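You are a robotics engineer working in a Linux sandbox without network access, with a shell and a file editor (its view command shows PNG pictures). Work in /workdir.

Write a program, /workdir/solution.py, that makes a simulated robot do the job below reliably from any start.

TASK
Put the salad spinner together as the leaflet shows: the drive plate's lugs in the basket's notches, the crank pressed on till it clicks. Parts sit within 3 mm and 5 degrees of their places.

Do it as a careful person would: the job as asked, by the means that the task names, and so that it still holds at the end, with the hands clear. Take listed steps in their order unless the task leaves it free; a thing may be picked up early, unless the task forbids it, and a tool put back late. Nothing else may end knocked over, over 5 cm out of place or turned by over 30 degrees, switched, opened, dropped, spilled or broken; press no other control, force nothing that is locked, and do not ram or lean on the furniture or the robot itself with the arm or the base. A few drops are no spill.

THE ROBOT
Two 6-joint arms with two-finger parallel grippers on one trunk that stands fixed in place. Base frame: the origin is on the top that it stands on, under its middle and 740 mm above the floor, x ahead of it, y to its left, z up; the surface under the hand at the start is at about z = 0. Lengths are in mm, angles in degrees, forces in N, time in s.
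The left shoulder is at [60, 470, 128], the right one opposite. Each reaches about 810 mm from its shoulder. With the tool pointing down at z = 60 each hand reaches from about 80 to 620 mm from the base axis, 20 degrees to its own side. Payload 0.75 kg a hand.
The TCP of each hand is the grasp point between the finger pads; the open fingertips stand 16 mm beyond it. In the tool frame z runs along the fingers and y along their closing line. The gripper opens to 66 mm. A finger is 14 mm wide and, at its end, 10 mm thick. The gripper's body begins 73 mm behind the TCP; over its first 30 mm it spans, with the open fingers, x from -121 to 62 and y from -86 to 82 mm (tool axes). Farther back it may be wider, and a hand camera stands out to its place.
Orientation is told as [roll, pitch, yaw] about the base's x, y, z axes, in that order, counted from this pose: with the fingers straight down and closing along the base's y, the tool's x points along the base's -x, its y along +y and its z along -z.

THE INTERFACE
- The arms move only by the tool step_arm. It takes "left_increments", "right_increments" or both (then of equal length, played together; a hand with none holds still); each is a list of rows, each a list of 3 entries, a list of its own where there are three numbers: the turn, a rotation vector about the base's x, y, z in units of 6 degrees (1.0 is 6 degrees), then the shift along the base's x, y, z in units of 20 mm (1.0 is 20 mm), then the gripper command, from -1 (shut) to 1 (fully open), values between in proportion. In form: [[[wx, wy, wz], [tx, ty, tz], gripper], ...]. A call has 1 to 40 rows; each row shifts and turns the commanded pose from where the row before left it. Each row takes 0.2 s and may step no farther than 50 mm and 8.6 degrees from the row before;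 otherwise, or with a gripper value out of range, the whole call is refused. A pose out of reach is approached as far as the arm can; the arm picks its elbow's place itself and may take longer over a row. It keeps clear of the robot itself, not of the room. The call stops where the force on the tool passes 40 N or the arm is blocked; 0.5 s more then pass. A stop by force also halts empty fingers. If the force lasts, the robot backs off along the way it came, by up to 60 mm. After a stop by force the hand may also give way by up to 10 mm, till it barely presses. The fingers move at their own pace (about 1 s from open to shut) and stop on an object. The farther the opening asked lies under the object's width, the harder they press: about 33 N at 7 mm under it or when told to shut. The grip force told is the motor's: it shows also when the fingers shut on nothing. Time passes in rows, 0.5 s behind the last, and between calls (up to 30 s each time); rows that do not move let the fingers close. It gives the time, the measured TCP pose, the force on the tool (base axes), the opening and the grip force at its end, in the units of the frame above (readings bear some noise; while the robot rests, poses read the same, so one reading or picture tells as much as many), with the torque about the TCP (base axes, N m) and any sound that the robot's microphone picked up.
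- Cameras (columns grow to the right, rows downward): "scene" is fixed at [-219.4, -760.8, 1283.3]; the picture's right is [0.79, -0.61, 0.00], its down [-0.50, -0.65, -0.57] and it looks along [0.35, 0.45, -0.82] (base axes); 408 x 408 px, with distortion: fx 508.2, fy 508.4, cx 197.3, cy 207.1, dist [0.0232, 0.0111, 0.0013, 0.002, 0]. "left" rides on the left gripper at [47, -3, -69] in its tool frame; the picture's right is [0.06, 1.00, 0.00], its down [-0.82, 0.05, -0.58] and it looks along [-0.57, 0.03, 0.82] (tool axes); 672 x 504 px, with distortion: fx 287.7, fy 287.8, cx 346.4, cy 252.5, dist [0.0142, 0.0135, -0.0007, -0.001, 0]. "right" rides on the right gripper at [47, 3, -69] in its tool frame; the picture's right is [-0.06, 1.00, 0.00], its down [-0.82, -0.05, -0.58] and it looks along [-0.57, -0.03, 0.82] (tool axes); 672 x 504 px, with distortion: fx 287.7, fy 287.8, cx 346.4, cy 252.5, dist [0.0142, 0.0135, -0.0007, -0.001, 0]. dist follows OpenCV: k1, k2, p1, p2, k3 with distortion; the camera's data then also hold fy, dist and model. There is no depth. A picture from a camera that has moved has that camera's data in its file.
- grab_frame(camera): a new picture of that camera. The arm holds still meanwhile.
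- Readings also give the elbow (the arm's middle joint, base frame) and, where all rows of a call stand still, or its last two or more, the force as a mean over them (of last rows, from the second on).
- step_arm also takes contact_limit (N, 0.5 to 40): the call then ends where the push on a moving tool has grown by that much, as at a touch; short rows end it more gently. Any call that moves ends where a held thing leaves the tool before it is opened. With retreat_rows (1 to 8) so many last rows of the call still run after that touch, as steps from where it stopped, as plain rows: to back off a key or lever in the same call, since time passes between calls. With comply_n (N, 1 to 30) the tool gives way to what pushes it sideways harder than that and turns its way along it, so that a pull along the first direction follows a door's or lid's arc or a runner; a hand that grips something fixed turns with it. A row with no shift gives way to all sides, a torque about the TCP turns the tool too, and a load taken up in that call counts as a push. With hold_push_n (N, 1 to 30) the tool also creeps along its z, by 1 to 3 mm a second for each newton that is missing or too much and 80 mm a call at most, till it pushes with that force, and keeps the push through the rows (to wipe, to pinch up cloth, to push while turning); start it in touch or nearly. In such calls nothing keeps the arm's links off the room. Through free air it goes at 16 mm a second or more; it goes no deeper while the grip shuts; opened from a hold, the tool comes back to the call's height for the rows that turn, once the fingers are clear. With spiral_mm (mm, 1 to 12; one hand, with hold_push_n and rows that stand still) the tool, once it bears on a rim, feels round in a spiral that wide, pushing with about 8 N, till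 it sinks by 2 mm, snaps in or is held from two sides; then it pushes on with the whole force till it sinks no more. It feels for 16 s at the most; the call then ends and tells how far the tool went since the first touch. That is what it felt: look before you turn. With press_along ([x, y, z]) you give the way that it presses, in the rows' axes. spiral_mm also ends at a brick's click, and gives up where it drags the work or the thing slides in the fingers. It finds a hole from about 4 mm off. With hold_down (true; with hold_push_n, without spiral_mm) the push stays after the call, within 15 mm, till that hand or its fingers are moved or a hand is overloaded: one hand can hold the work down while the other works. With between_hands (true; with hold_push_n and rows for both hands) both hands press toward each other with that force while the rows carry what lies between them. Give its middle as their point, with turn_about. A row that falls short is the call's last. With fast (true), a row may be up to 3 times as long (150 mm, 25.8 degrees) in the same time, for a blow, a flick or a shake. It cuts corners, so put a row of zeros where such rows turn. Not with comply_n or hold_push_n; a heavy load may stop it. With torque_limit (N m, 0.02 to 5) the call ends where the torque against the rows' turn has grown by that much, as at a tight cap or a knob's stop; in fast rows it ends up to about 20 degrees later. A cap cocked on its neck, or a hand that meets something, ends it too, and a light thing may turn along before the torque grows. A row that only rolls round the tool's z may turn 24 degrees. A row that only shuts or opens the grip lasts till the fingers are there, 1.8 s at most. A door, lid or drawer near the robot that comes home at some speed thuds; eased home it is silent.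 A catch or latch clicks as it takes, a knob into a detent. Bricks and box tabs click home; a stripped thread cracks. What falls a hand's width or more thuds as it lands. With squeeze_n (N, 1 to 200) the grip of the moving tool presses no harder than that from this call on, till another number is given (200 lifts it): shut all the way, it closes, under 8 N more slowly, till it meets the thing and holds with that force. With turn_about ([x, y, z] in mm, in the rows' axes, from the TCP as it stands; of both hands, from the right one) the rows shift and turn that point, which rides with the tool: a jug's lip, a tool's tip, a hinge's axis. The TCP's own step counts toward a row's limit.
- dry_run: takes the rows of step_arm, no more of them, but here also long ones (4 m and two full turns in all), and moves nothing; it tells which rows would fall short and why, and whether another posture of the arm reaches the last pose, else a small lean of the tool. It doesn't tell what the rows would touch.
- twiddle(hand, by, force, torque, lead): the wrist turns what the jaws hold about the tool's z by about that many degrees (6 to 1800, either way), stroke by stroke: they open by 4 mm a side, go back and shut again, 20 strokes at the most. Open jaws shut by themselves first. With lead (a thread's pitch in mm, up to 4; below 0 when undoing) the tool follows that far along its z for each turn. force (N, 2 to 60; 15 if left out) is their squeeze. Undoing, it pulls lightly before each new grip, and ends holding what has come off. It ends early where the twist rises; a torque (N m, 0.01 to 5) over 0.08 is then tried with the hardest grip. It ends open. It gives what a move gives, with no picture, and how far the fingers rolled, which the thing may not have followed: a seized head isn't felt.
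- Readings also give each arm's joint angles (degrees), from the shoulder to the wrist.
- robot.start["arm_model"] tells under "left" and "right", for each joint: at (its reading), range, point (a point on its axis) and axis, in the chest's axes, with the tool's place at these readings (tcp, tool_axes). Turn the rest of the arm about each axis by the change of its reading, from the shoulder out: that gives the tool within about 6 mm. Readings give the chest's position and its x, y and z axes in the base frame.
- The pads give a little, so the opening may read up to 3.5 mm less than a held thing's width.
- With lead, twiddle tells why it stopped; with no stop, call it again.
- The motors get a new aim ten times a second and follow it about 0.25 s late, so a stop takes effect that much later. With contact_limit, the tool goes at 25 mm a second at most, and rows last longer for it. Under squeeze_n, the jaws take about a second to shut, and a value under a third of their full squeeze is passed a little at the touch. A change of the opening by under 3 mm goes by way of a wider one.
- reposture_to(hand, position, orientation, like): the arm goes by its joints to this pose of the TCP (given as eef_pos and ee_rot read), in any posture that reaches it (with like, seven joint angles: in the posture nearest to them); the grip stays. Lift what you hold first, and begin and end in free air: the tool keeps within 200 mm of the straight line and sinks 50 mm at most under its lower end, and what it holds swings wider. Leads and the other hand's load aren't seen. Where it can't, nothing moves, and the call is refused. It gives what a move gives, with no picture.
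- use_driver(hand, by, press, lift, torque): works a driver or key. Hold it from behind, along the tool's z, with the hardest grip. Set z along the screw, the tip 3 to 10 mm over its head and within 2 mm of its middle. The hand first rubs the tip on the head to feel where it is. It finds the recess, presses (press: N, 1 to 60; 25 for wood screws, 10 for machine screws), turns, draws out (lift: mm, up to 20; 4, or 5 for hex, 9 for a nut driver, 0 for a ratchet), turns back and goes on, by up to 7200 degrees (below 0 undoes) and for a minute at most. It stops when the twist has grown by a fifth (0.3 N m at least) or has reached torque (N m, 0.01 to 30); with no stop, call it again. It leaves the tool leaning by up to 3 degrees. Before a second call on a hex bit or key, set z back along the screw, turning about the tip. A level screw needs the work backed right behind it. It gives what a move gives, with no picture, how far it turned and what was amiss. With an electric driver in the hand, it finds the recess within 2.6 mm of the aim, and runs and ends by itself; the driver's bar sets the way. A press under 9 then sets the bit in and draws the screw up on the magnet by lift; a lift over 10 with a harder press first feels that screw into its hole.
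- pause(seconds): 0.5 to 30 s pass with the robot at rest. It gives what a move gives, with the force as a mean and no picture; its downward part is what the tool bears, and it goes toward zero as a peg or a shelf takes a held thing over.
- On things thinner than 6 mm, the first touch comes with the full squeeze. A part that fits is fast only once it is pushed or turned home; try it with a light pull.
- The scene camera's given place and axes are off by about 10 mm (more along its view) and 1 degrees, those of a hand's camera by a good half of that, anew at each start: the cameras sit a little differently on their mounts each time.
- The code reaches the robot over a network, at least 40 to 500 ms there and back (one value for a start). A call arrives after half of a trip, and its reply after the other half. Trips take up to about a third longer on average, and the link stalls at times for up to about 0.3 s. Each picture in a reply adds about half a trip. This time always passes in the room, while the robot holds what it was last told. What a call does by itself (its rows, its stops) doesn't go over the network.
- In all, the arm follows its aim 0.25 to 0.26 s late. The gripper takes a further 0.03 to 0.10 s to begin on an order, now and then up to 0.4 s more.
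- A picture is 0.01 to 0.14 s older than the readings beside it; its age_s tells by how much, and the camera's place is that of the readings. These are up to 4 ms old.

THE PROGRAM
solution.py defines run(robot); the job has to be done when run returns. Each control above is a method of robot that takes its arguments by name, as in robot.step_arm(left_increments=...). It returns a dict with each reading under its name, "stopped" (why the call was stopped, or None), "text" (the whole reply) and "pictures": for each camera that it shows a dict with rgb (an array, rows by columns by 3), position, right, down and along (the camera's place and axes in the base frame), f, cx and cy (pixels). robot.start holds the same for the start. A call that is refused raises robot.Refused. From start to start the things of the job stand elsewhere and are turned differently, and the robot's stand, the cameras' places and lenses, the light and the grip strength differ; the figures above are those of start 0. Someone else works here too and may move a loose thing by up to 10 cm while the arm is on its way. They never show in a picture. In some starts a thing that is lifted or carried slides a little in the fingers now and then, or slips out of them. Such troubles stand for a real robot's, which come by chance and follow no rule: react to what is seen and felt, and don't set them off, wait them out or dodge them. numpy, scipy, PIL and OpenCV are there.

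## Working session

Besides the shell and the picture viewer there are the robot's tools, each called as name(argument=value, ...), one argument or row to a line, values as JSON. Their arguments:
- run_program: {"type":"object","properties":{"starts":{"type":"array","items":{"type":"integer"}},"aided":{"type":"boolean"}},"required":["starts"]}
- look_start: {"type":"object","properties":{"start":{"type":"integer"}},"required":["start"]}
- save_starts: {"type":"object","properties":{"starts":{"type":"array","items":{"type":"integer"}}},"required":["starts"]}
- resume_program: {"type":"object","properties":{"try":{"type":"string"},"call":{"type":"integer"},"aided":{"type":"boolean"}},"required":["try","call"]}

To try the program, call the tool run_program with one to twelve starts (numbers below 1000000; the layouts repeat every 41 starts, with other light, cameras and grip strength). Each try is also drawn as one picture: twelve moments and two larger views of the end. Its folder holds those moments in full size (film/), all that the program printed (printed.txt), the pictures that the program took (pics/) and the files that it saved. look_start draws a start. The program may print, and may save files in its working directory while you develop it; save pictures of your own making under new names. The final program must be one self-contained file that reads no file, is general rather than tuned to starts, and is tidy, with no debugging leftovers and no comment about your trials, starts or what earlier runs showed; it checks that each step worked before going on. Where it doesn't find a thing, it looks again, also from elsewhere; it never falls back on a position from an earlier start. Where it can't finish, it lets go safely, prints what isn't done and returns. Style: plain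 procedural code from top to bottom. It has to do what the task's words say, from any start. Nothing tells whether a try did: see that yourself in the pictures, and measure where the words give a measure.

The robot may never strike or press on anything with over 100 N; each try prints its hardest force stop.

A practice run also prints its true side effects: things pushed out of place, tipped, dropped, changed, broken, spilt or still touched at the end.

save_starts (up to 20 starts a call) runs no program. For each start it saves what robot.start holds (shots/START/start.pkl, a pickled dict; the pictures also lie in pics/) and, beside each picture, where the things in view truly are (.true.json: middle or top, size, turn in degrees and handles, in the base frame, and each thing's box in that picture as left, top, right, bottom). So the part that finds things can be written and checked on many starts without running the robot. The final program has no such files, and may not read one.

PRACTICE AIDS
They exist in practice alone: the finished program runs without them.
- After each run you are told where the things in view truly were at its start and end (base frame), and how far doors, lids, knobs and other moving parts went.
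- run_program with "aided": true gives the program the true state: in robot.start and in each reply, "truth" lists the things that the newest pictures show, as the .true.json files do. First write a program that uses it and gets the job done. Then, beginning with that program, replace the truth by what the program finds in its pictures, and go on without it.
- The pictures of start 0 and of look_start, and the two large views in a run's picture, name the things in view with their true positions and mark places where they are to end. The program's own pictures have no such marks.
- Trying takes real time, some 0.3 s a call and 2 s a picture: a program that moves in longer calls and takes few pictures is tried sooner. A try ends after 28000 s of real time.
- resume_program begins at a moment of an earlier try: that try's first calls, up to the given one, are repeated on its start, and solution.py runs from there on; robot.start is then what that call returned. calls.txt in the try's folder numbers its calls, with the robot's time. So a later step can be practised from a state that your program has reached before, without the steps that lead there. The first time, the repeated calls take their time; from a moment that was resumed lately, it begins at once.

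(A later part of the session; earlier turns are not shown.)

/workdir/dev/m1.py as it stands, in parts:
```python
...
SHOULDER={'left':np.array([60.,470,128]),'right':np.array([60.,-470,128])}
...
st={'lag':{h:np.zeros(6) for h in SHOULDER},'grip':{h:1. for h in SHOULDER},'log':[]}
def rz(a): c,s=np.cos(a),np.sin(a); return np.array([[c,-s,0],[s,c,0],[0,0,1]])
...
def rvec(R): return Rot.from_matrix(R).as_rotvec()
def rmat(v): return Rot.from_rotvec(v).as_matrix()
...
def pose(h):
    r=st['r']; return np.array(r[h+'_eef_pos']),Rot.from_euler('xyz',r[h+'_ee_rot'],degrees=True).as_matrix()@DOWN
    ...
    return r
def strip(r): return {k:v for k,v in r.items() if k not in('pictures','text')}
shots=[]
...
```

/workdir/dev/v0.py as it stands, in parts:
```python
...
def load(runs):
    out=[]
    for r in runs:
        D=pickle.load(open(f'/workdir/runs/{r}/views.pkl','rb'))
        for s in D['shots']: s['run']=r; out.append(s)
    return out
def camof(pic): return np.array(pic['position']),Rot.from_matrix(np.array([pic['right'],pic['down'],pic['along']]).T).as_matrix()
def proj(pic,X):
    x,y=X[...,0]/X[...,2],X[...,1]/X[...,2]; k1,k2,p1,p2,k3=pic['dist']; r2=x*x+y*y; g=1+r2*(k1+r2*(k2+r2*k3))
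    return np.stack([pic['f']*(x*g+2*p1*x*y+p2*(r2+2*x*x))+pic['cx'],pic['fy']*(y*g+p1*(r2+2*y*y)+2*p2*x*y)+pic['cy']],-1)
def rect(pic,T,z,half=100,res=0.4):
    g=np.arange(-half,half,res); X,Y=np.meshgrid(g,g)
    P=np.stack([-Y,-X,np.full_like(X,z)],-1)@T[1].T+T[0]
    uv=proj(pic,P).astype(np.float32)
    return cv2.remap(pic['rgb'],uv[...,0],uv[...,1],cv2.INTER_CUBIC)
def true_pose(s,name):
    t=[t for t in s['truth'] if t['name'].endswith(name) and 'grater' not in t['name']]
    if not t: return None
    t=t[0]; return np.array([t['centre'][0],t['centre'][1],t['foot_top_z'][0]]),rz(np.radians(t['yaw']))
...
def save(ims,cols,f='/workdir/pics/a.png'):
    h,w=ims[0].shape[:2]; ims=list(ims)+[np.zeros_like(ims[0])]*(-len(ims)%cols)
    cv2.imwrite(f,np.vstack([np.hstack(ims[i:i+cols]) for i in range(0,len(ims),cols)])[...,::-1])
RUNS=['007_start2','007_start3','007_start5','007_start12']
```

```bash
cd /workdir; cat > dev/t.py <<'EOF'
from v0 import *
S=load(['009_start2','009_start3']); ims=[]
for s in S:
    h=s['h']; st['r']=s['r']; p,R=pose(h); c,Rc=camof(s['pic'])
    print(h,s['r'][h+'_finger_gap'],R.T@(c-p),np.degrees(rvec(R.T@Rc)))
for i in (0,2,4,15):
    im=np.clip(255*(S[i]['pic']['rgb']/255.)**0.6,0,255).astype(np.uint8)[::-1,::-1].copy()
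    for x in range(0,672,50): cv2.line(im,(x,0),(x,6),(255,255,0)); cv2.putText(im,str(x),(x,16),0,.33,(255,255,0))
    for y in range(0,504,50): cv2.line(im,(0,y),(6,y),(255,255,0)); cv2.putText(im,str(y),(8,y+4),0,.33,(255,255,0))
    ims.append(im)
save(ims,2)
EOF
python3 dev/t.py
```

```text
left 65.9 [ 47.27  -2.3  -68.49] [-27.91 -26.51  83.6 ]
left 48.1 [ 47.09  -1.76 -68.5 ] [-27.95 -26.5   83.6 ]
left 29.7 [ 47.24  -2.04 -68.41] [-27.98 -26.55  83.58]
left 12.2 [ 47.13  -2.33 -68.44] [-27.99 -26.59  83.55]
left 0.0 [ 47.07  -2.26 -68.5 ] [-27.93 -26.53  83.54]
right 66.1 [ 47.02   2.9  -67.99] [-26.72 -28.47  90.25]
right 47.9 [ 47.02   2.86 -67.99] [-26.68 -28.46  90.16]
right 29.9 [ 47.02   2.96 -68.1 ] [-26.73 -28.48  90.14]
right 11.8 [ 46.89   2.86 -67.93] [-26.77 -28.5   90.21]
right 0.0 [ 46.77   2.86 -68.02] [-26.73 -28.44  90.23]
left 65.8 [ 47.15  -3.87 -68.61] [-28.06 -26.43  83.57]
left 47.9 [ 47.3   -3.79 -68.79] [-28.09 -26.38  83.6 ]
left 29.9 [ 46.94  -4.1  -68.47] [-28.07 -26.36  83.59]
left 11.9 [ 46.94  -4.1  -68.47] [-28.06 -26.4   83.59]
left 0.1 [ 46.86  -4.1  -68.18] [-28.04 -26.42  83.57]
right 66.0 [ 46.26   2.3  -67.6 ] [-26.87 -28.49  90.09]
right 47.9 [ 46.23   2.39 -67.61] [-26.89 -28.49  90.1 ]
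right 30.2 [ 46.26   2.3  -67.6 ] [-26.94 -28.51  90.1 ]
right 11.8 [ 46.26   2.24 -67.63] [-26.92 -28.45  90.11]
right 0.0 [ 46.72   2.53 -67.85] [-26.95 -28.5   90.08]
```

View /workdir/pics/a.png

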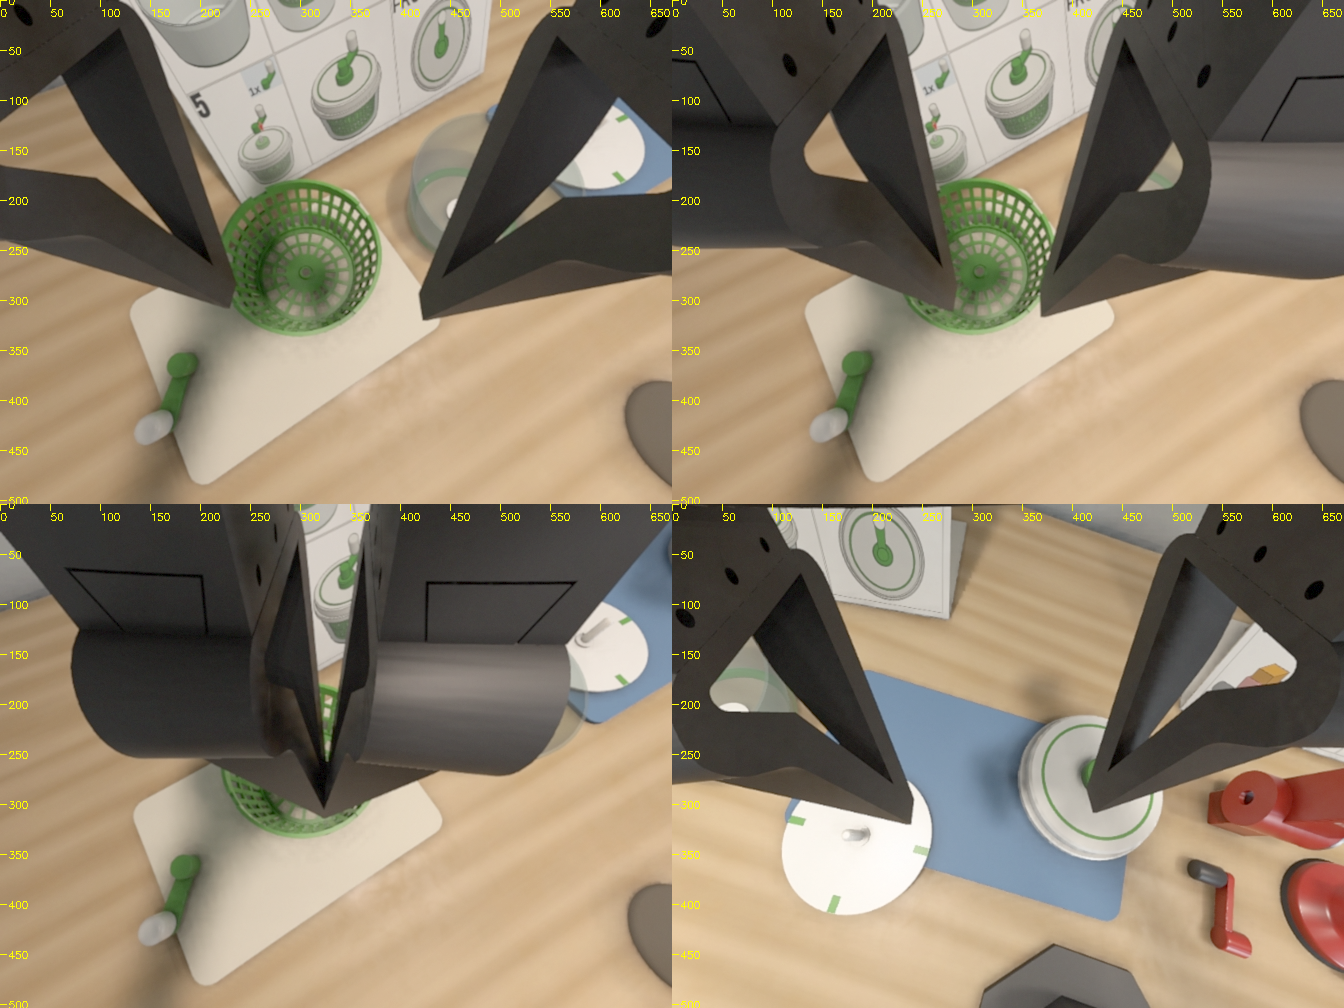

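```bash
cd /workdir; cat > dev/fing.py <<'EOF'
from v0 import *
import glob
# data
D=[]
for d in sorted(glob.glob('shots/*/start.pkl')):
    s=pickle.load(open(d,'rb'))
    for h in SHOULDER: D.append(dict(key=(d.split('/')[1],h),h=h,pic=s['pictures'][h],r=s))
for s in load(['009_start2','009_start3']): s['key']=(s['run'][9:],s['h']); D.append(s) if s['tag']>20 else 0
for s in D:
    h=s['h']; st['r']=s['r']; p,R=pose(h); c,Rc=camof(s['pic']); s['m']=(R.T@(c-p),R.T@Rc); s['gap']=s['r'][h+'_finger_gap']
    s['L']=cv2.GaussianBlur(np.log(s['pic']['rgb'].astype(np.float32).mean(2)+15),(0,0),0.8)
NOM={h:(np.mean([s['m'][0] for s in D if s['h']==h],0),Rot.from_matrix([s['m'][1] for s in D if s['h']==h]).mean().as_matrix()) for h in SHOULDER}
print(NOM,[np.std([s['m'][0] for s in D if s['h']==h],0) for h in SHOULDER])
def back(s,u,v,depth):
    p=s['pic']; X=np.array([(671-u-p['cx'])/p['f'],(503-v-p['cy'])/p['f'],1])*depth; return NOM[s['h']][0]+NOM[s['h']][1]@X
s0=[s for s in D if s['key']==('2','left')][1]
def tri(l,r,l2,r2):
    d=287.7*(65.9-29.7)/(np.hypot(*np.subtract(l,r))-np.hypot(*np.subtract(l2,r2))); a,b=back(s0,*l,d),back(s0,*r,d); m=(a+b)/2; m[1]=(a[1]-b[1]-65.9)/2; return m
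A=tri((230,307),(422,320),(283,311),(369,316)); B=tri((234,281),(419,294),(285,285),(368,291))
C=tri((137,42),(522,52),(228,35),(432,40)); E=tri((85,256),(600,282),(181,262),(481,279))
G=np.array([C,B,A,E]); print(G)
def pts(G,gap):
    P=[];T=[]
    for a,b,n in ((0,1,24),(1,2,6),(2,3,16)):
        t=np.linspace(.15 if a!=2 else .04,.85 if a==1 else .96 if a==0 else .8,n)[:,None]; P.append(G[a]+(G[b]-G[a])*t); T.append(np.tile(G[b]-G[a],(n,1)))
    P=np.vstack(P)+[0,gap/2,0];T=np.vstack(T); T=T/np.linalg.norm(T,axis=1)[:,None]
    return np.vstack([P,P*[1,-1,1]]),np.vstack([T,-T*[1,-1,1]])
def uvof(s,P,x):
    c,R=NOM[s['h']]; return proj(s['pic'],(P-c-x[...,None,:3])@(R if x.ndim>1 else R@rmat(np.radians(x[3:]))))
def samp(L,uv): return map_coordinates(L,[uv[...,1],uv[...,0]],order=1,mode='nearest')
def normals(s,P,T,x):
    uv=uvof(s,P,x); t=uvof(s,P+T*.1,x)-uv; t/=np.linalg.norm(t,axis=-1,keepdims=True); return uv,np.stack([t[...,1],-t[...,0]],-1)
def coarse(s,G):
    P,T=pts(G,s['gap']); P=P[::2];T=T[::2]; g=np.arange(-16,16.1,1.6); X=np.stack(np.meshgrid(g,g,g),-1).reshape(-1,3)
    uv,n=normals(s,P,T,X); L=cv2.GaussianBlur(s['L'],(0,0),2.5)
    sc=np.clip(samp(L,uv+4*n)-samp(L,uv-4*n),-.8,.8).mean(1); return np.r_[X[sc.argmax()],0,0,0],sc.max()
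def edges(s,G,x,reach):
    P,T=pts(G,s['gap']); uv,n=normals(s,P,T,x); o=np.arange(-reach,reach+.1,.5)
    pr=samp(np.exp(s['L']),uv[:,None]+o[None,:,None]*n[:,None]); d=np.gradient(pr,axis=1); k=np.clip(d.argmax(1),1,len(o)-2); i=np.arange(len(k))
    a,b,c=d[i,k-1],d[i,k],d[i,k+1]; off=o[k]+.5*np.clip(.5*(a-c)/np.minimum(a-2*b+c,-1e-6),-1,1)
    return uv+off[:,None]*n,n,(b>2)&(uv[:,0]>3)&(uv[:,0]<668)&(uv[:,1]<500)
def res(s,G,x,e): return ((uvof(s,pts(G,s['gap'])[0],x)-e[0])*e[1]).sum(1)*e[2]
X={}
for s in D:
    if s['key'] not in X: X[s['key']],sc=coarse(s,G)
for it,reach in enumerate((12,8,5,4,3,3,3,3)):
    for s in D: s['e']=edges(s,G,X[s['key']],reach)
    for rep in range(2):
      # joint Gauss-Newton
      keys=list(X); N=12+6*len(keys); H=np.zeros((N,N)); b=np.zeros(N)
      for s in D:
        k=keys.index(s['key']); x=X[s['key']]; r=res(s,G,x,s['e']); w=1/(1+(r/(reach/5))**2)
        J=np.array([(res(s,G+1e-3*np.eye(12)[i].reshape(4,3),x,s['e'])-r)/1e-3 for i in range(12)]+[(res(s,G,x+1e-3*np.eye(6)[i],s['e'])-r)/1e-3 for i in range(6)]).T
        ix=np.r_[0:12,12+6*k:18+6*k]; H[np.ix_(ix,ix)]+=J.T@(J*w[:,None]); b[ix]+=J.T@(w*r); s['rms']=np.sqrt(np.mean(np.minimum(r*r,4))); s['inl']=np.mean((np.abs(r)<1)&s['e'][2])
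      pw=np.tile([1/25,1/25,1/25,4,4,4],len(keys)); H[12:,12:]+=np.diag(pw); b[12:]+=pw*np.concatenate([X[k] for k in keys]); H[:12,:12]+=np.eye(12)*.3
      d=-np.linalg.solve(H,b); G=G+d[:12].reshape(4,3)
      for i,k in enumerate(keys): X[k]=X[k]+d[12+6*i:18+6*i]
    XX=np.array(list(X.values())); print(reach,np.median([s['rms'] for s in D]),np.sort([s['inl'] for s in D])[[0,1,2,3,10,50]],XX.mean(0),XX.std(0))
print(G); print(np.abs(XX).max(0))
pickle.dump((G,X,NOM),open('dev/fing.pkl','wb'))
EOF
PYTHONPATH=dev python3 dev/fing.py
```

```text
Traceback (most recent call last):
  File "/workdir/dev/fing.py", line 1, in <module>
    from v0 import *
  File "/workdir/dev/v0.py", line 2, in <module>
    from m1 import *
  File "/workdir/dev/m1.py", line 1, in <module>
    import numpy as np, pickle, cv2
ModuleNotFoundError: No module named 'cv2'
```

```bash
cd /workdir; time python3 dev/fing.py
```

```text
{'left': (array([ 47.06,  -2.95, -68.49]), array([[ 0.06, -0.82, -0.57],
       [ 1.  ,  0.05,  0.03],
       [-0.  , -0.58,  0.82]])), 'right': (array([ 46.92,   2.84, -67.79]), array([[-0.06, -0.82, -0.57],
       [ 1.  , -0.05, -0.03],
       [-0.  , -0.57,  0.82]]))} [array([0.76, 0.65, 0.24]), array([0.39, 0.39, 0.19])]
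[[-19.24   5.52 -44.83]
 [ -0.75  -0.14  22.38]
 [  8.32  -0.21  24.  ]
 [ 21.64  10.4  -27.11]]
12 0.43515770719543023 [0.54 0.68 0.72 0.75 0.87 0.95] [ 0.24 -0.07  0.28 -0.    0.03  0.05] [4.46 3.73 5.9  0.27 0.34 0.34]
8 0.32467725450202234 [0.78 0.8  0.85 0.85 0.91 0.98] [ 0.05 -0.1   0.02 -0.01  0.05  0.04] [4.47 3.79 5.9  0.29 0.35 0.35]
5 0.28125492788946527 [0.82 0.83 0.87 0.88 0.92 0.98] [ 0.   -0.12  0.   -0.01  0.05  0.04] [4.45 3.8  5.91 0.3  0.34 0.35]
4 0.2712139828391765 [0.83 0.83 0.88 0.89 0.93 0.98] [ 0.   -0.11 -0.   -0.01  0.05  0.04] [4.45 3.8  5.91 0.3  0.34 0.35]
3 0.25661761432873587 [0.83 0.83 0.89 0.89 0.93 0.99] [-0.   -0.12 -0.   -0.01  0.05  0.04] [4.45 3.79 5.91 0.3  0.33 0.35]
3 0.2486990738708051 [0.83 0.84 0.89 0.89 0.93 0.99] [ 0.   -0.11 -0.   -0.01  0.05  0.04] [4.45 3.78 5.91 0.3  0.33 0.35]
3 0.25052274959885656 [0.83 0.84 0.89 0.89 0.93 0.99] [ 0.   -0.11  0.   -0.01  0.05  0.04] [4.45 3.79 5.91 0.3  0.33 0.35]
3 0.2548476995610673 [0.83 0.83 0.89 0.89 0.93 0.99] [ 0.   -0.12  0.   -0.01  0.05  0.04] [4.45 3.79 5.91 0.3  0.33 0.35]
[[-25.85   6.77 -49.76]
 [ -1.42  -0.04  17.13]
 [  8.57   0.42  18.2 ]
 [ 16.49  19.09 -22.67]]
[12.55 10.88 15.55  0.71  0.8   0.82]
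real	0m12.555s
user	0m11.512s
sys	0m1.033s
```

```bash
cd /workdir; cat > dev/v1.py <<'EOF'
from v0 import *
FINGER=np.array([[-25.85,6.77,-49.76],[-1.42,-0.04,17.13],[8.57,0.42,18.2],[16.49,19.09,-22.67]])
_,MX,NOM=pickle.load(open('/workdir/dev/fing.pkl','rb'))
def samp(L,uv):
    sh=uv.shape[:-1]; m=uv.reshape(sh[0],-1,2).astype(np.float32)
    return cv2.remap(L,m,None,cv2.INTER_LINEAR,borderMode=cv2.BORDER_REPLICATE).reshape(sh+L.shape[2:])
def prep(s,key=None):
    h=s['h']; st['r']=s['r']; x=MX[(key or s['run'].split('start')[1],h)]
    s['mount']=(NOM[h][0]+x[:3],NOM[h][1]@rmat(np.radians(x[3:]))); p,R=pose(h); s['tool']=(p,R)
    s['cam']=(p+R@s['mount'][0],R@s['mount'][1])
    f=cv2.GaussianBlur(s['pic']['rgb'].astype(np.float32),(0,0),0.6); s['f']=f
    s['ch']={'green':3*(f[...,1]-(f[...,0]+f[...,2])/2)/(f.sum(2)+30),'white':np.log(f.min(2)+20)}
    m=np.ones((504,672),np.uint8)
    for sg in (1,-1):
        P=(FINGER+[0,s['r'][h+'_finger_gap']/2,0])*[1,sg,1]; u=proj(s['pic'],(P-s['mount'][0])@s['mount'][1])
        cv2.fillPoly(m,[np.int32([u[0]+3*(u[0]-u[1]),u[1],u[2],u[3],u[3]+[sg*700,-60],[336+sg*1500,1500]])],0)
    m[[0,-1]]=0;m[:,[0,-1]]=0
    s['free']=cv2.distanceTransform(m,cv2.DIST_L2,3)
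def incam(s,P): c,R=s['cam']; return R.T@(P[0]-c),R.T@P[1]
def ring(r,z,sign,n=90,a=None):
    a=np.arange(n)*2*np.pi/n if a is None else a; e=np.stack([np.cos(a),np.sin(a),0*a],1)
    return e*r+[0,0,z],sign*np.cross([0,0,1],e)
def facing(P,eye,slope=0):
    e=P*[1,1,0]; e=e/np.linalg.norm(e,axis=1)[:,None]; v=eye-P; v/=np.linalg.norm(v,axis=1)[:,None]
    return ((e*np.cos(slope)+[0,0,np.sin(slope)])*v).sum(1)
def geom(s,T,P,Tn):
    uv=proj(s['pic'],P@T[1].T+T[0]); t=proj(s['pic'],(P+.1*Tn)@T[1].T+T[0])-uv; t/=np.linalg.norm(t,axis=1)[:,None]
    return uv,np.stack([-t[:,1],t[:,0]],1)
def find(s,uv,n,ch,reach,thr=0.03):
    o=np.arange(-reach-2,reach+2.1,.5); U=uv[:,None]+o[None,:,None]*n[:,None]
    d=-np.gradient(samp(s['ch'][ch],U),axis=1)*2*(samp(s['free'],U)>3)
    k=4+(d[:,4:-4]*(1-.3*(o[4:-4]/reach)**2)).argmax(1); i=np.arange(len(k)); good=d[i,k]>thr
    c=samp(s['f'],U); e=np.einsum('ijk,ik->ij',np.gradient(c,axis=1),c[i,k+3]-c[i,k-3])
    k=k-2+e[i[:,None],k[:,None]+np.arange(-2,3)].argmax(1)
    a,b,c=e[i,k-1],e[i,k],e[i,k+1]; off=o[k]+.5*np.clip(.5*(a-c)/np.minimum(a-2*b+c,-1e-6),-1,1)
    return uv+off[:,None]*n,good&(samp(s['free'],uv[:,None])[:,0]>3)
def moved(T,x): return T[0]+x[:3],T[1]@rmat(np.radians(x[3:]))
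def shift(s,T,model,G,R=40,blur=2.):
    eye=-T[1].T@T[0]; g=np.arange(-R,R+1,2.); Dl=np.stack(np.meshgrid(g,g),-1).reshape(-1,2); sc=0
    for P,Tn,ch,vis in model(G,eye):
        if vis.sum()==0: continue
        uv,n=geom(s,T,P[vis],Tn[vis]); L=cv2.GaussianBlur(s['ch'][ch],(0,0),blur); U=uv[None]+Dl[:,None]
        sc=sc+(np.clip(samp(L,U-blur*n)-samp(L,U+blur*n),-.2,.2)*(samp(s['free'],U)>5)).sum(1)
    d=Dl[np.argmax(sc)]; v=T[0]/T[0][2]; v2=v+[d[0]/288,d[1]/288,0]; v/=np.linalg.norm(v); v2/=np.linalg.norm(v2); Q=rmat(np.cross(v,v2))
    return Q@T[0],Q@T[1]
def match(s,model,G,reach):
    T=s['T']; eye=-T[1].T@T[0]; E=[]
    for P,Tn,ch,vis in model(G,eye):
        uv,n=geom(s,T,P,Tn); e,good=find(s,uv,n,ch,reach); E.append((e,n,good&vis,np.full(len(P),len(E))))
    s['e']=[np.concatenate(x) for x in zip(*E)]; s['eye']=eye
def resid(s,model,G,T):
    P=np.vstack([m[0] for m in model(G,s['eye'])]); e,n,g,_=s['e']
    return ((proj(s['pic'],P@T[1].T+T[0])-e)*n).sum(1)*g
def bundle(L,model,G,free,reaches,yaw=False,verbose=True):
    G=dict(G)
    for reach in reaches:
        for s in L: match(s,model,G,reach)
        for rep in range(3):
            nf=len(free); N=nf+6*len(L); H=np.zeros((N,N)); b=np.zeros(N)
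            for k,s in enumerate(L):
                r=resid(s,model,G,s['T']); w=1/(1+(r/(reach/5))**2)
                J=np.array([(resid(s,model,{**G,f:G[f]+1e-3},s['T'])-r)/1e-3 for f in free]+[(resid(s,model,G,moved(s['T'],1e-3*np.eye(6)[i]))-r)/1e-3 for i in range(6)]).T
                if not yaw: J[:,-1]=0
                ix=np.r_[0:nf,nf+6*k:nf+6*k+6]; H[np.ix_(ix,ix)]+=J.T@(J*w[:,None]); b[ix]+=J.T@(w*r); s['res']=r
            d=-np.linalg.solve(H+np.eye(N)*(.3 if reach>4 else .02),b)
            for i,f in enumerate(free): G[f]+=d[i]
            for k,s in enumerate(L): s['T']=moved(s['T'],d[nf+6*k:nf+6*k+6])
    if verbose:
        print({k:round(float(v),2) for k,v in G.items()})
        r=np.concatenate([s['res'] for s in L]); g=np.concatenate([s['e'][2] for s in L]); c=np.concatenate([s['e'][3] for s in L])
        print(' '.join('[%d n%d mad%.2f in%.2f]'%(j,(g&(c==j)).sum(),np.median(np.abs(r[g&(c==j)])),np.mean(np.abs(r[g&(c==j)])<1)) for j in np.unique(c) if (g&(c==j)).any()))
        print('inl',np.array([((np.abs(s['res'])<1)&s['e'][2]).sum() for s in L]))
    return G
def show(s,model,G,S=2,N=440):
    T=s['T']; im=cv2.resize(s['pic']['rgb'],None,fx=S,fy=S,interpolation=cv2.INTER_CUBIC); U=[]
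    for P,Tn,ch,vis in model(G,-T[1].T@T[0]):
        for u in proj(s['pic'],P[vis]@T[1].T+T[0]): U.append(u); cv2.circle(im,tuple(np.int32(np.clip(np.round((u+.5)*S-.5),-9999,9999)).tolist()),1,(255,0,255),-1)
    U=np.array(U)*S; c=(U.max(0)+U.min(0))/2; w=int((U.max(0)-U.min(0)).max()+50)
    return cv2.resize(cv2.getRectSubPix(im,(w,w),tuple(c.tolist())),(N,N),interpolation=cv2.INTER_AREA)[::-1,::-1]
ALL=lambda P:np.ones(len(P),bool)
def lid(G,eye):
    o=[]
    for r,z,sg,n in ((G['ro'],G['zr'],1,90),(G['ri'],G['zr'],-1,90)):
        P,T=ring(r,z,sg,n); o.append((P,T,'green',ALL(P)))
    P,T=ring(G['rh'],G['zh'],1,40); o.append((P,T,'green',facing(P,eye)<-.03))
    P,T=ring(G['rh2'],G['zb'],1,40); o.append((P,T,'green',facing(P,eye)>.03))
    P,T=ring(G['hole'],42,-1,20); o.append((P,T,'green',facing(P,eye)>-.03))
    P,T=ring(91,G['zs'],1,60); o.append((P,T,'white',facing(P,eye)>0))
    return o
def plate(G,eye):
    o=[]; a=np.radians(np.concatenate([np.linspace(8,82,20)+90*k for k in range(4)]))
    P,T=ring(76,G['zt'],1,a=a); o.append((P,T,'white',facing(P,eye)<-.03))
    P,T=ring(G['rb'],G['zb'],1,a=a); o.append((P,T,'white',facing(P,eye)>.03))
    P=[];T=[]
    for k in range(4):
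        Q=rz(k*np.pi/2)
        for r in np.linspace(G['rm']+2.5,73.5,6): P+=[Q@[r,G['w'],G['zt']],Q@[r,-G['w'],G['zt']]]; T+=[Q@[-1,0,0],Q@[1,0,0]]
        for y in (-1.5,0,1.5): P.append(Q@[G['rm'],y,G['zt']]); T.append(Q@[0,-1,0])
    o.append((np.array(P),np.array(T,float),'green',ALL(P)))
    return o
def init(S,nm,model,G,R=40):
    L=[s for s in S if s['tag']==nm and true_pose(s,nm) is not None]
    for s in L: prep(s); s['T']=shift(s,incam(s,true_pose(s,nm)),model,G,R)
    return L
def errs(L,nm):
    for s in L:
        P=true_pose(s,nm); c,R=s['cam']; W=R@s['T'][1]; print(s['run'][-3:],s['h'],'tilt',np.degrees(np.cross([0,0,1],W[:,2]))[:2],'pos',c+R@s['T'][0]-P[0])
EOF
cat > dev/t.py <<'EOF'
from v1 import *
S=load(RUNS)
G=dict(ro=71,ri=67,zr=28,rh=20,zh=41,rh2=20,zb=28,hole=6.5,zs=0)
L=init(S,'lid',lid,G); G=bundle(L,lid,G,[],[8,6,4],verbose=False); G=bundle(L,lid,G,['ro','ri','zr','rh','zh','rh2','zb','hole','zs'],[4,3,3,2,2,2])
ims=[show(L[i],lid,G) for i in (0,9,-1)]; pickle.dump([(s['run'],s['h'],'lid',s['tool'],s['mount'],s['T'],true_pose(s,'lid')) for s in L],open('dev/o_lid.pkl','wb'))
G=dict(zt=8,rb=76,zb=6,rm=60,w=4)
L=init(S,'plate',plate,G); G=bundle(L,plate,G,[],[8,6,4],True,False); G=bundle(L,plate,G,['rb','zb','rm','w'],[4,3,3,2,2],True)
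ims+=[show(L[i],plate,G) for i in (0,9,-1)]; pickle.dump([(s['run'],s['h'],'plate',s['tool'],s['mount'],s['T'],true_pose(s,'plate')) for s in L],open('dev/o_plate.pkl','wb'))
save(ims,3); errs(L[::2],'plate')
EOF
time python3 dev/t.py
```

```text
{'ro': 70.19, 'ri': 66.32, 'zr': 28.4, 'rh': 22.02, 'zh': 40.09, 'rh2': 22.76, 'zb': 41.77, 'hole': 6.74, 'zs': 9.52}
[0 n2683 mad0.08 in1.00] [1 n2703 mad0.08 in1.00] [2 n820 mad0.07 in1.00] [3 n322 mad0.53 in0.71] [4 n320 mad0.08 in1.00] [5 n30 mad0.09 in1.00]
inl [209 211 219 219 206 209 218 218 220 200 220 196 199 205 211 224 214 209 222 224 207 198 206 207 211 206 217 208 214 224 222 209]
{'zt': 8.0, 'rb': 76.06, 'zb': 7.2, 'rm': 60.01, 'w': 3.98}
[0 n1810 mad0.06 in1.00] [1 n517 mad0.11 in0.95] [2 n1888 mad0.09 in1.00]
inl [124 140 134 136 133 135 136 134 105 130 135 129 118 128 131 124 108 131 137 132 136 132 129 134 133 138 138 136 126 138 138 133]
rt2 right tilt [ 0.63 -0.23] pos [-1.76  5.8  -1.  ]
rt2 right tilt [-0.04 -0.42] pos [-0.64  4.3  -0.49]
rt2 right tilt [-1.24 -0.14] pos [-2.78  2.14 -2.4 ]
rt2 right tilt [ 0.33 -1.2 ] pos [ 0.09  1.2  -0.92]
rt3 right tilt [3.12 4.81] pos [-28.25  14.     1.68]
rt3 right tilt [2.74 5.19] pos [-31.12  10.24  -1.3 ]
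rt3 right tilt [0.16 5.68] pos [-26.43 -12.5  -15.28]
rt3 right tilt [4.94 2.72] pos [-10.3   25.92  14.62]
rt5 right tilt [ 1.66 -0.8 ] pos [-3.42 14.16 -1.64]
rt5 right tilt [ 0.56 -2.23] pos [5.26 4.68 2.51]
rt5 right tilt [ 1.66 -1.43] pos [-0.56 11.   -0.94]
rt5 right tilt [ 1.68 -0.78] pos [-3.89 12.05 -0.68]
t12 right tilt [-0.94  1.8 ] pos [-5.45 -9.34 -0.68]
t12 right tilt [-0.72  1.75] pos [-4.49 -9.72 -2.78]
t12 right tilt [-0.28  1.02] pos [  2.35 -13.48  -3.59]
t12 right tilt [0.07 1.96] pos [-3.88 -0.71  1.23]
real	0m11.346s
user	0m10.561s
sys	0m1.009s
```

View /workdir/pics/a.png

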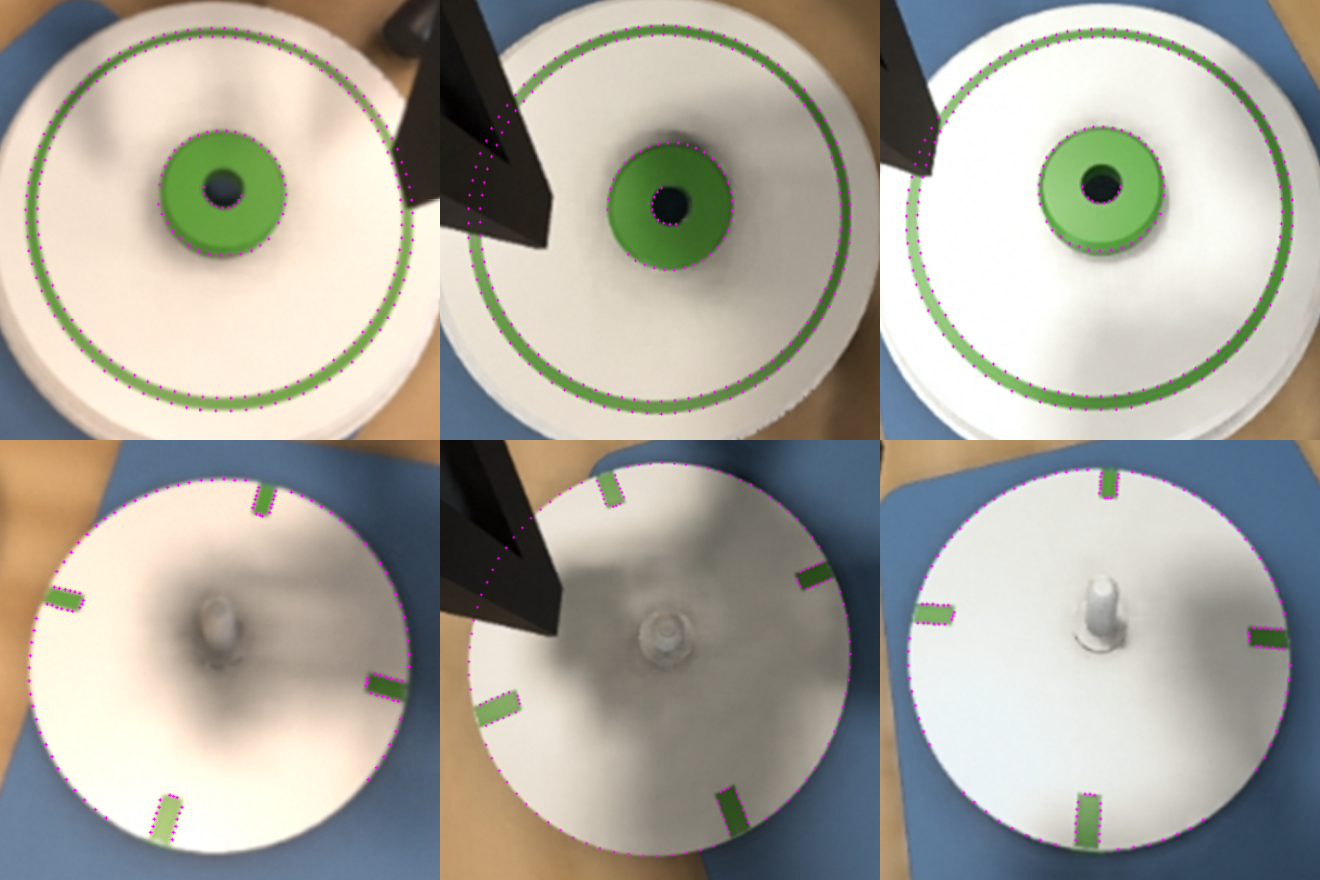

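```bash
cd /workdir; cat >> dev/v1.py <<'EOF'
def basket0(G,eye):
    o=[]; a=np.radians(np.concatenate([np.linspace(10,80,20)+90*k for k in range(4)]))
    P,T=ring(76,88,1,a=a); o.append((P,T,'green',facing(P,eye,-.2)<-.03))
    P,T=ring(G['hole'],G['zh'],-1,16); o.append((P,T,'green',facing(P,eye)>-.1))
    a=np.radians(np.arange(16)*22.5+G['ph'])
    P,T=ring(G['rd'],G['zd'],1,a=a); o.append((P,T,'green',facing(P,eye)<.1))
    return o
def bowl(G,eye):
    o=[]
    P,T=ring(G['rd'],G['zd'],1,40); o.append((P,T,'white',ALL(P)))
    P,T=ring(G['ro'],G['zr'],1,80); o.append((P,T,'green',ALL(P)))
    P,T=ring(G['ri'],G['zr'],-1,80); o.append((P,T,'green',ALL(P)))
    return o
EOF
cat > dev/t.py <<'EOF'
from v1 import *
S=load(RUNS)
G=dict(hole=4,zh=7,rd=21,zd=3,ph=11.25)
L=init(S,'basket',basket0,G); G=bundle(L,basket0,G,[],[8,6,4,3])
ims=[show(L[i],basket0,G,N=660,S=3) for i in (0,4)]
ims+=[cv2.resize(rect(L[i]['pic'],L[i]['T'],z,85,.25),(660,660)) for i,z in ((4,88),(4,3))]
save(ims,2)
EOF
time python3 dev/t.py
```

```text
{'hole': 4.0, 'zh': 7.0, 'rd': 21.0, 'zd': 3.0, 'ph': 11.25}
[0 n2199 mad0.20 in0.91] [1 n315 mad1.55 in0.35] [2 n234 mad2.94 in0.11]
inl [64 64 67 72 42 67 49 67 63 78 73 78 48 74 79 73 89 84 44 47 77 81 66 66 70 45 74 67 66 59 70 72]
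real	0m2.569s
user	0m2.342s
sys	0m0.496s
```

View /workdir/pics/a.png

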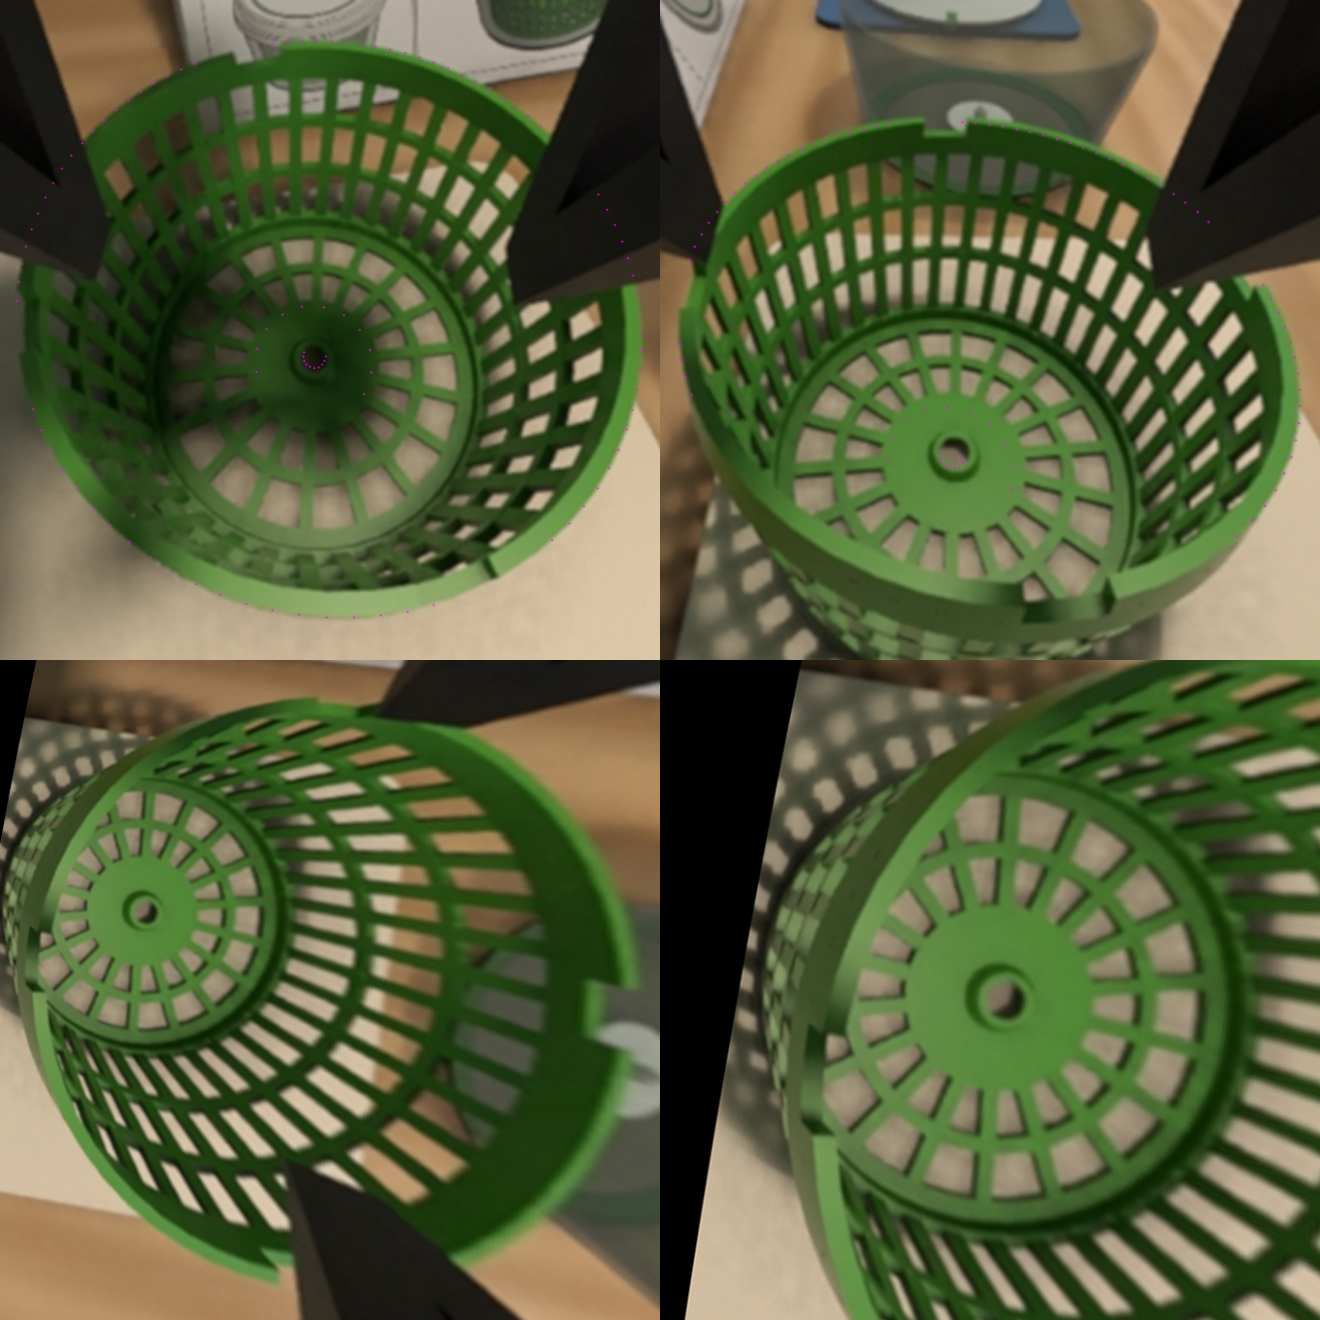

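```bash
cd /workdir; cat >> dev/v1.py <<'EOF'
def through(P,eye,r=70,z=88):
    t=(z-P[:,2])/(eye[2]-P[:,2]); Q=P+(eye-P)*t[:,None]; return (np.hypot(Q[:,0],Q[:,1])<r)&(eye[2]>z)
def basket1(G,eye):
    o=[]; a=np.radians(np.concatenate([np.linspace(10,80,20)+90*k for k in range(4)]))
    P,T=ring(76,G['zt'],1,a=a); o.append((P,T,'green',facing(P,eye,0)<-.03))
    a=np.radians(np.arange(16)*22.5+11.25)
    for k,sg in (('r1',1),('r2',-1),('r3',1),('r4',-1)):
        P,T=ring(G[k],G['zf'],sg,a=a); P[:,2]*=sg*facing(P,eye)<0; o.append((P,T,'green',through(P,eye)))
    P=[];T=[];M=[]
    for k in range(16):
        Q=rz(k*np.pi/8)
        for r in (30,45):
            for sg in (1,-1): P.append(Q@[r,sg*G['w'],G['zf']]); T.append(Q@[-sg,0,0]); M.append(Q@[0,sg,0])
    P=np.array(P); P[:,2]*=((eye-P)*M).sum(1)<0; o.append((P,np.array(T),'green',through(P,eye)))
    return o
EOF
cat > dev/t.py <<'EOF'
from v1 import *
S=load(RUNS)
G=dict(zt=88,r1=24,r2=35,r3=39,r4=51,zf=2.5,w=2)
L=init(S,'basket',basket1,G); G=bundle(L,basket1,G,[],[8,6,4,3],True); G=bundle(L,basket1,G,list(G),[3,3,2,2],True)
pickle.dump(L,open('/tmp/Lb.pkl','wb'))
ims=[]
for i in (4,0,6,27):
    s=L[i]; T=s['T']; eye=-T[1].T@T[0]; a0=np.round((np.degrees(np.arctan2(-eye[1],-eye[0])))/90)*90
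    A,Z=np.meshgrid(np.radians(a0+np.linspace(-90,90,1261)),np.arange(92,-2,-1/3)); r=57+(72-57)*np.minimum(Z/74,1)
    uv=proj(s['pic'],np.stack([r*np.cos(A),r*np.sin(A),Z],-1)@T[1].T+T[0]).astype(np.float32)
    im=cv2.remap(s['pic']['rgb'],uv,None,cv2.INTER_CUBIC); print(eye)
    for k in range(19): cv2.line(im,(70*k,0),(70*k,8),(255,0,255))
    for z in range(0,91,10): cv2.line(im,(620,(92-z)*3),(640,(92-z)*3),(255,0,255))
    ims.append(im)
save(ims,1)
EOF
time python3 dev/t.py
```

```text
{'zt': 88.0, 'r1': 24.0, 'r2': 35.0, 'r3': 39.0, 'r4': 51.0, 'zf': 2.5, 'w': 2.0}
[0 n2021 mad0.14 in0.93] [1 n376 mad0.37 in0.83] [2 n384 mad0.77 in0.62] [3 n397 mad1.04 in0.48] [4 n394 mad0.80 in0.62] [5 n1477 mad2.14 in0.25]
inl [ 77 113 111 110  67 117  61 103  75 117 114 124  59 112 132  98 130 122  55 117 102 138  99 121  90  64 109 116 101  81  85 113]
{'zt': 88.06, 'r1': 24.02, 'r2': 35.86, 'r3': 40.04, 'r4': 51.96, 'zf': 2.81, 'w': 1.96}
[0 n2009 mad0.11 in0.95] [1 n370 mad0.32 in0.90] [2 n375 mad0.24 in0.91] [3 n396 mad0.22 in0.90] [4 n390 mad0.25 in0.92] [5 n1173 mad1.71 in0.28]
inl [107 126 122 124  65 132  47 115 106 117 122 129  73 128 135 108 137 139  46 127 124 145 118 130  96  73 129 127 123 104 114 134]
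[ 58.02 127.67 208.22]
[-68.82  43.93 226.99]
[ 26.83 152.87 180.26]
[-21.18  38.58 298.42]
real	0m8.710s
user	0m7.932s
sys	0m1.036s
```

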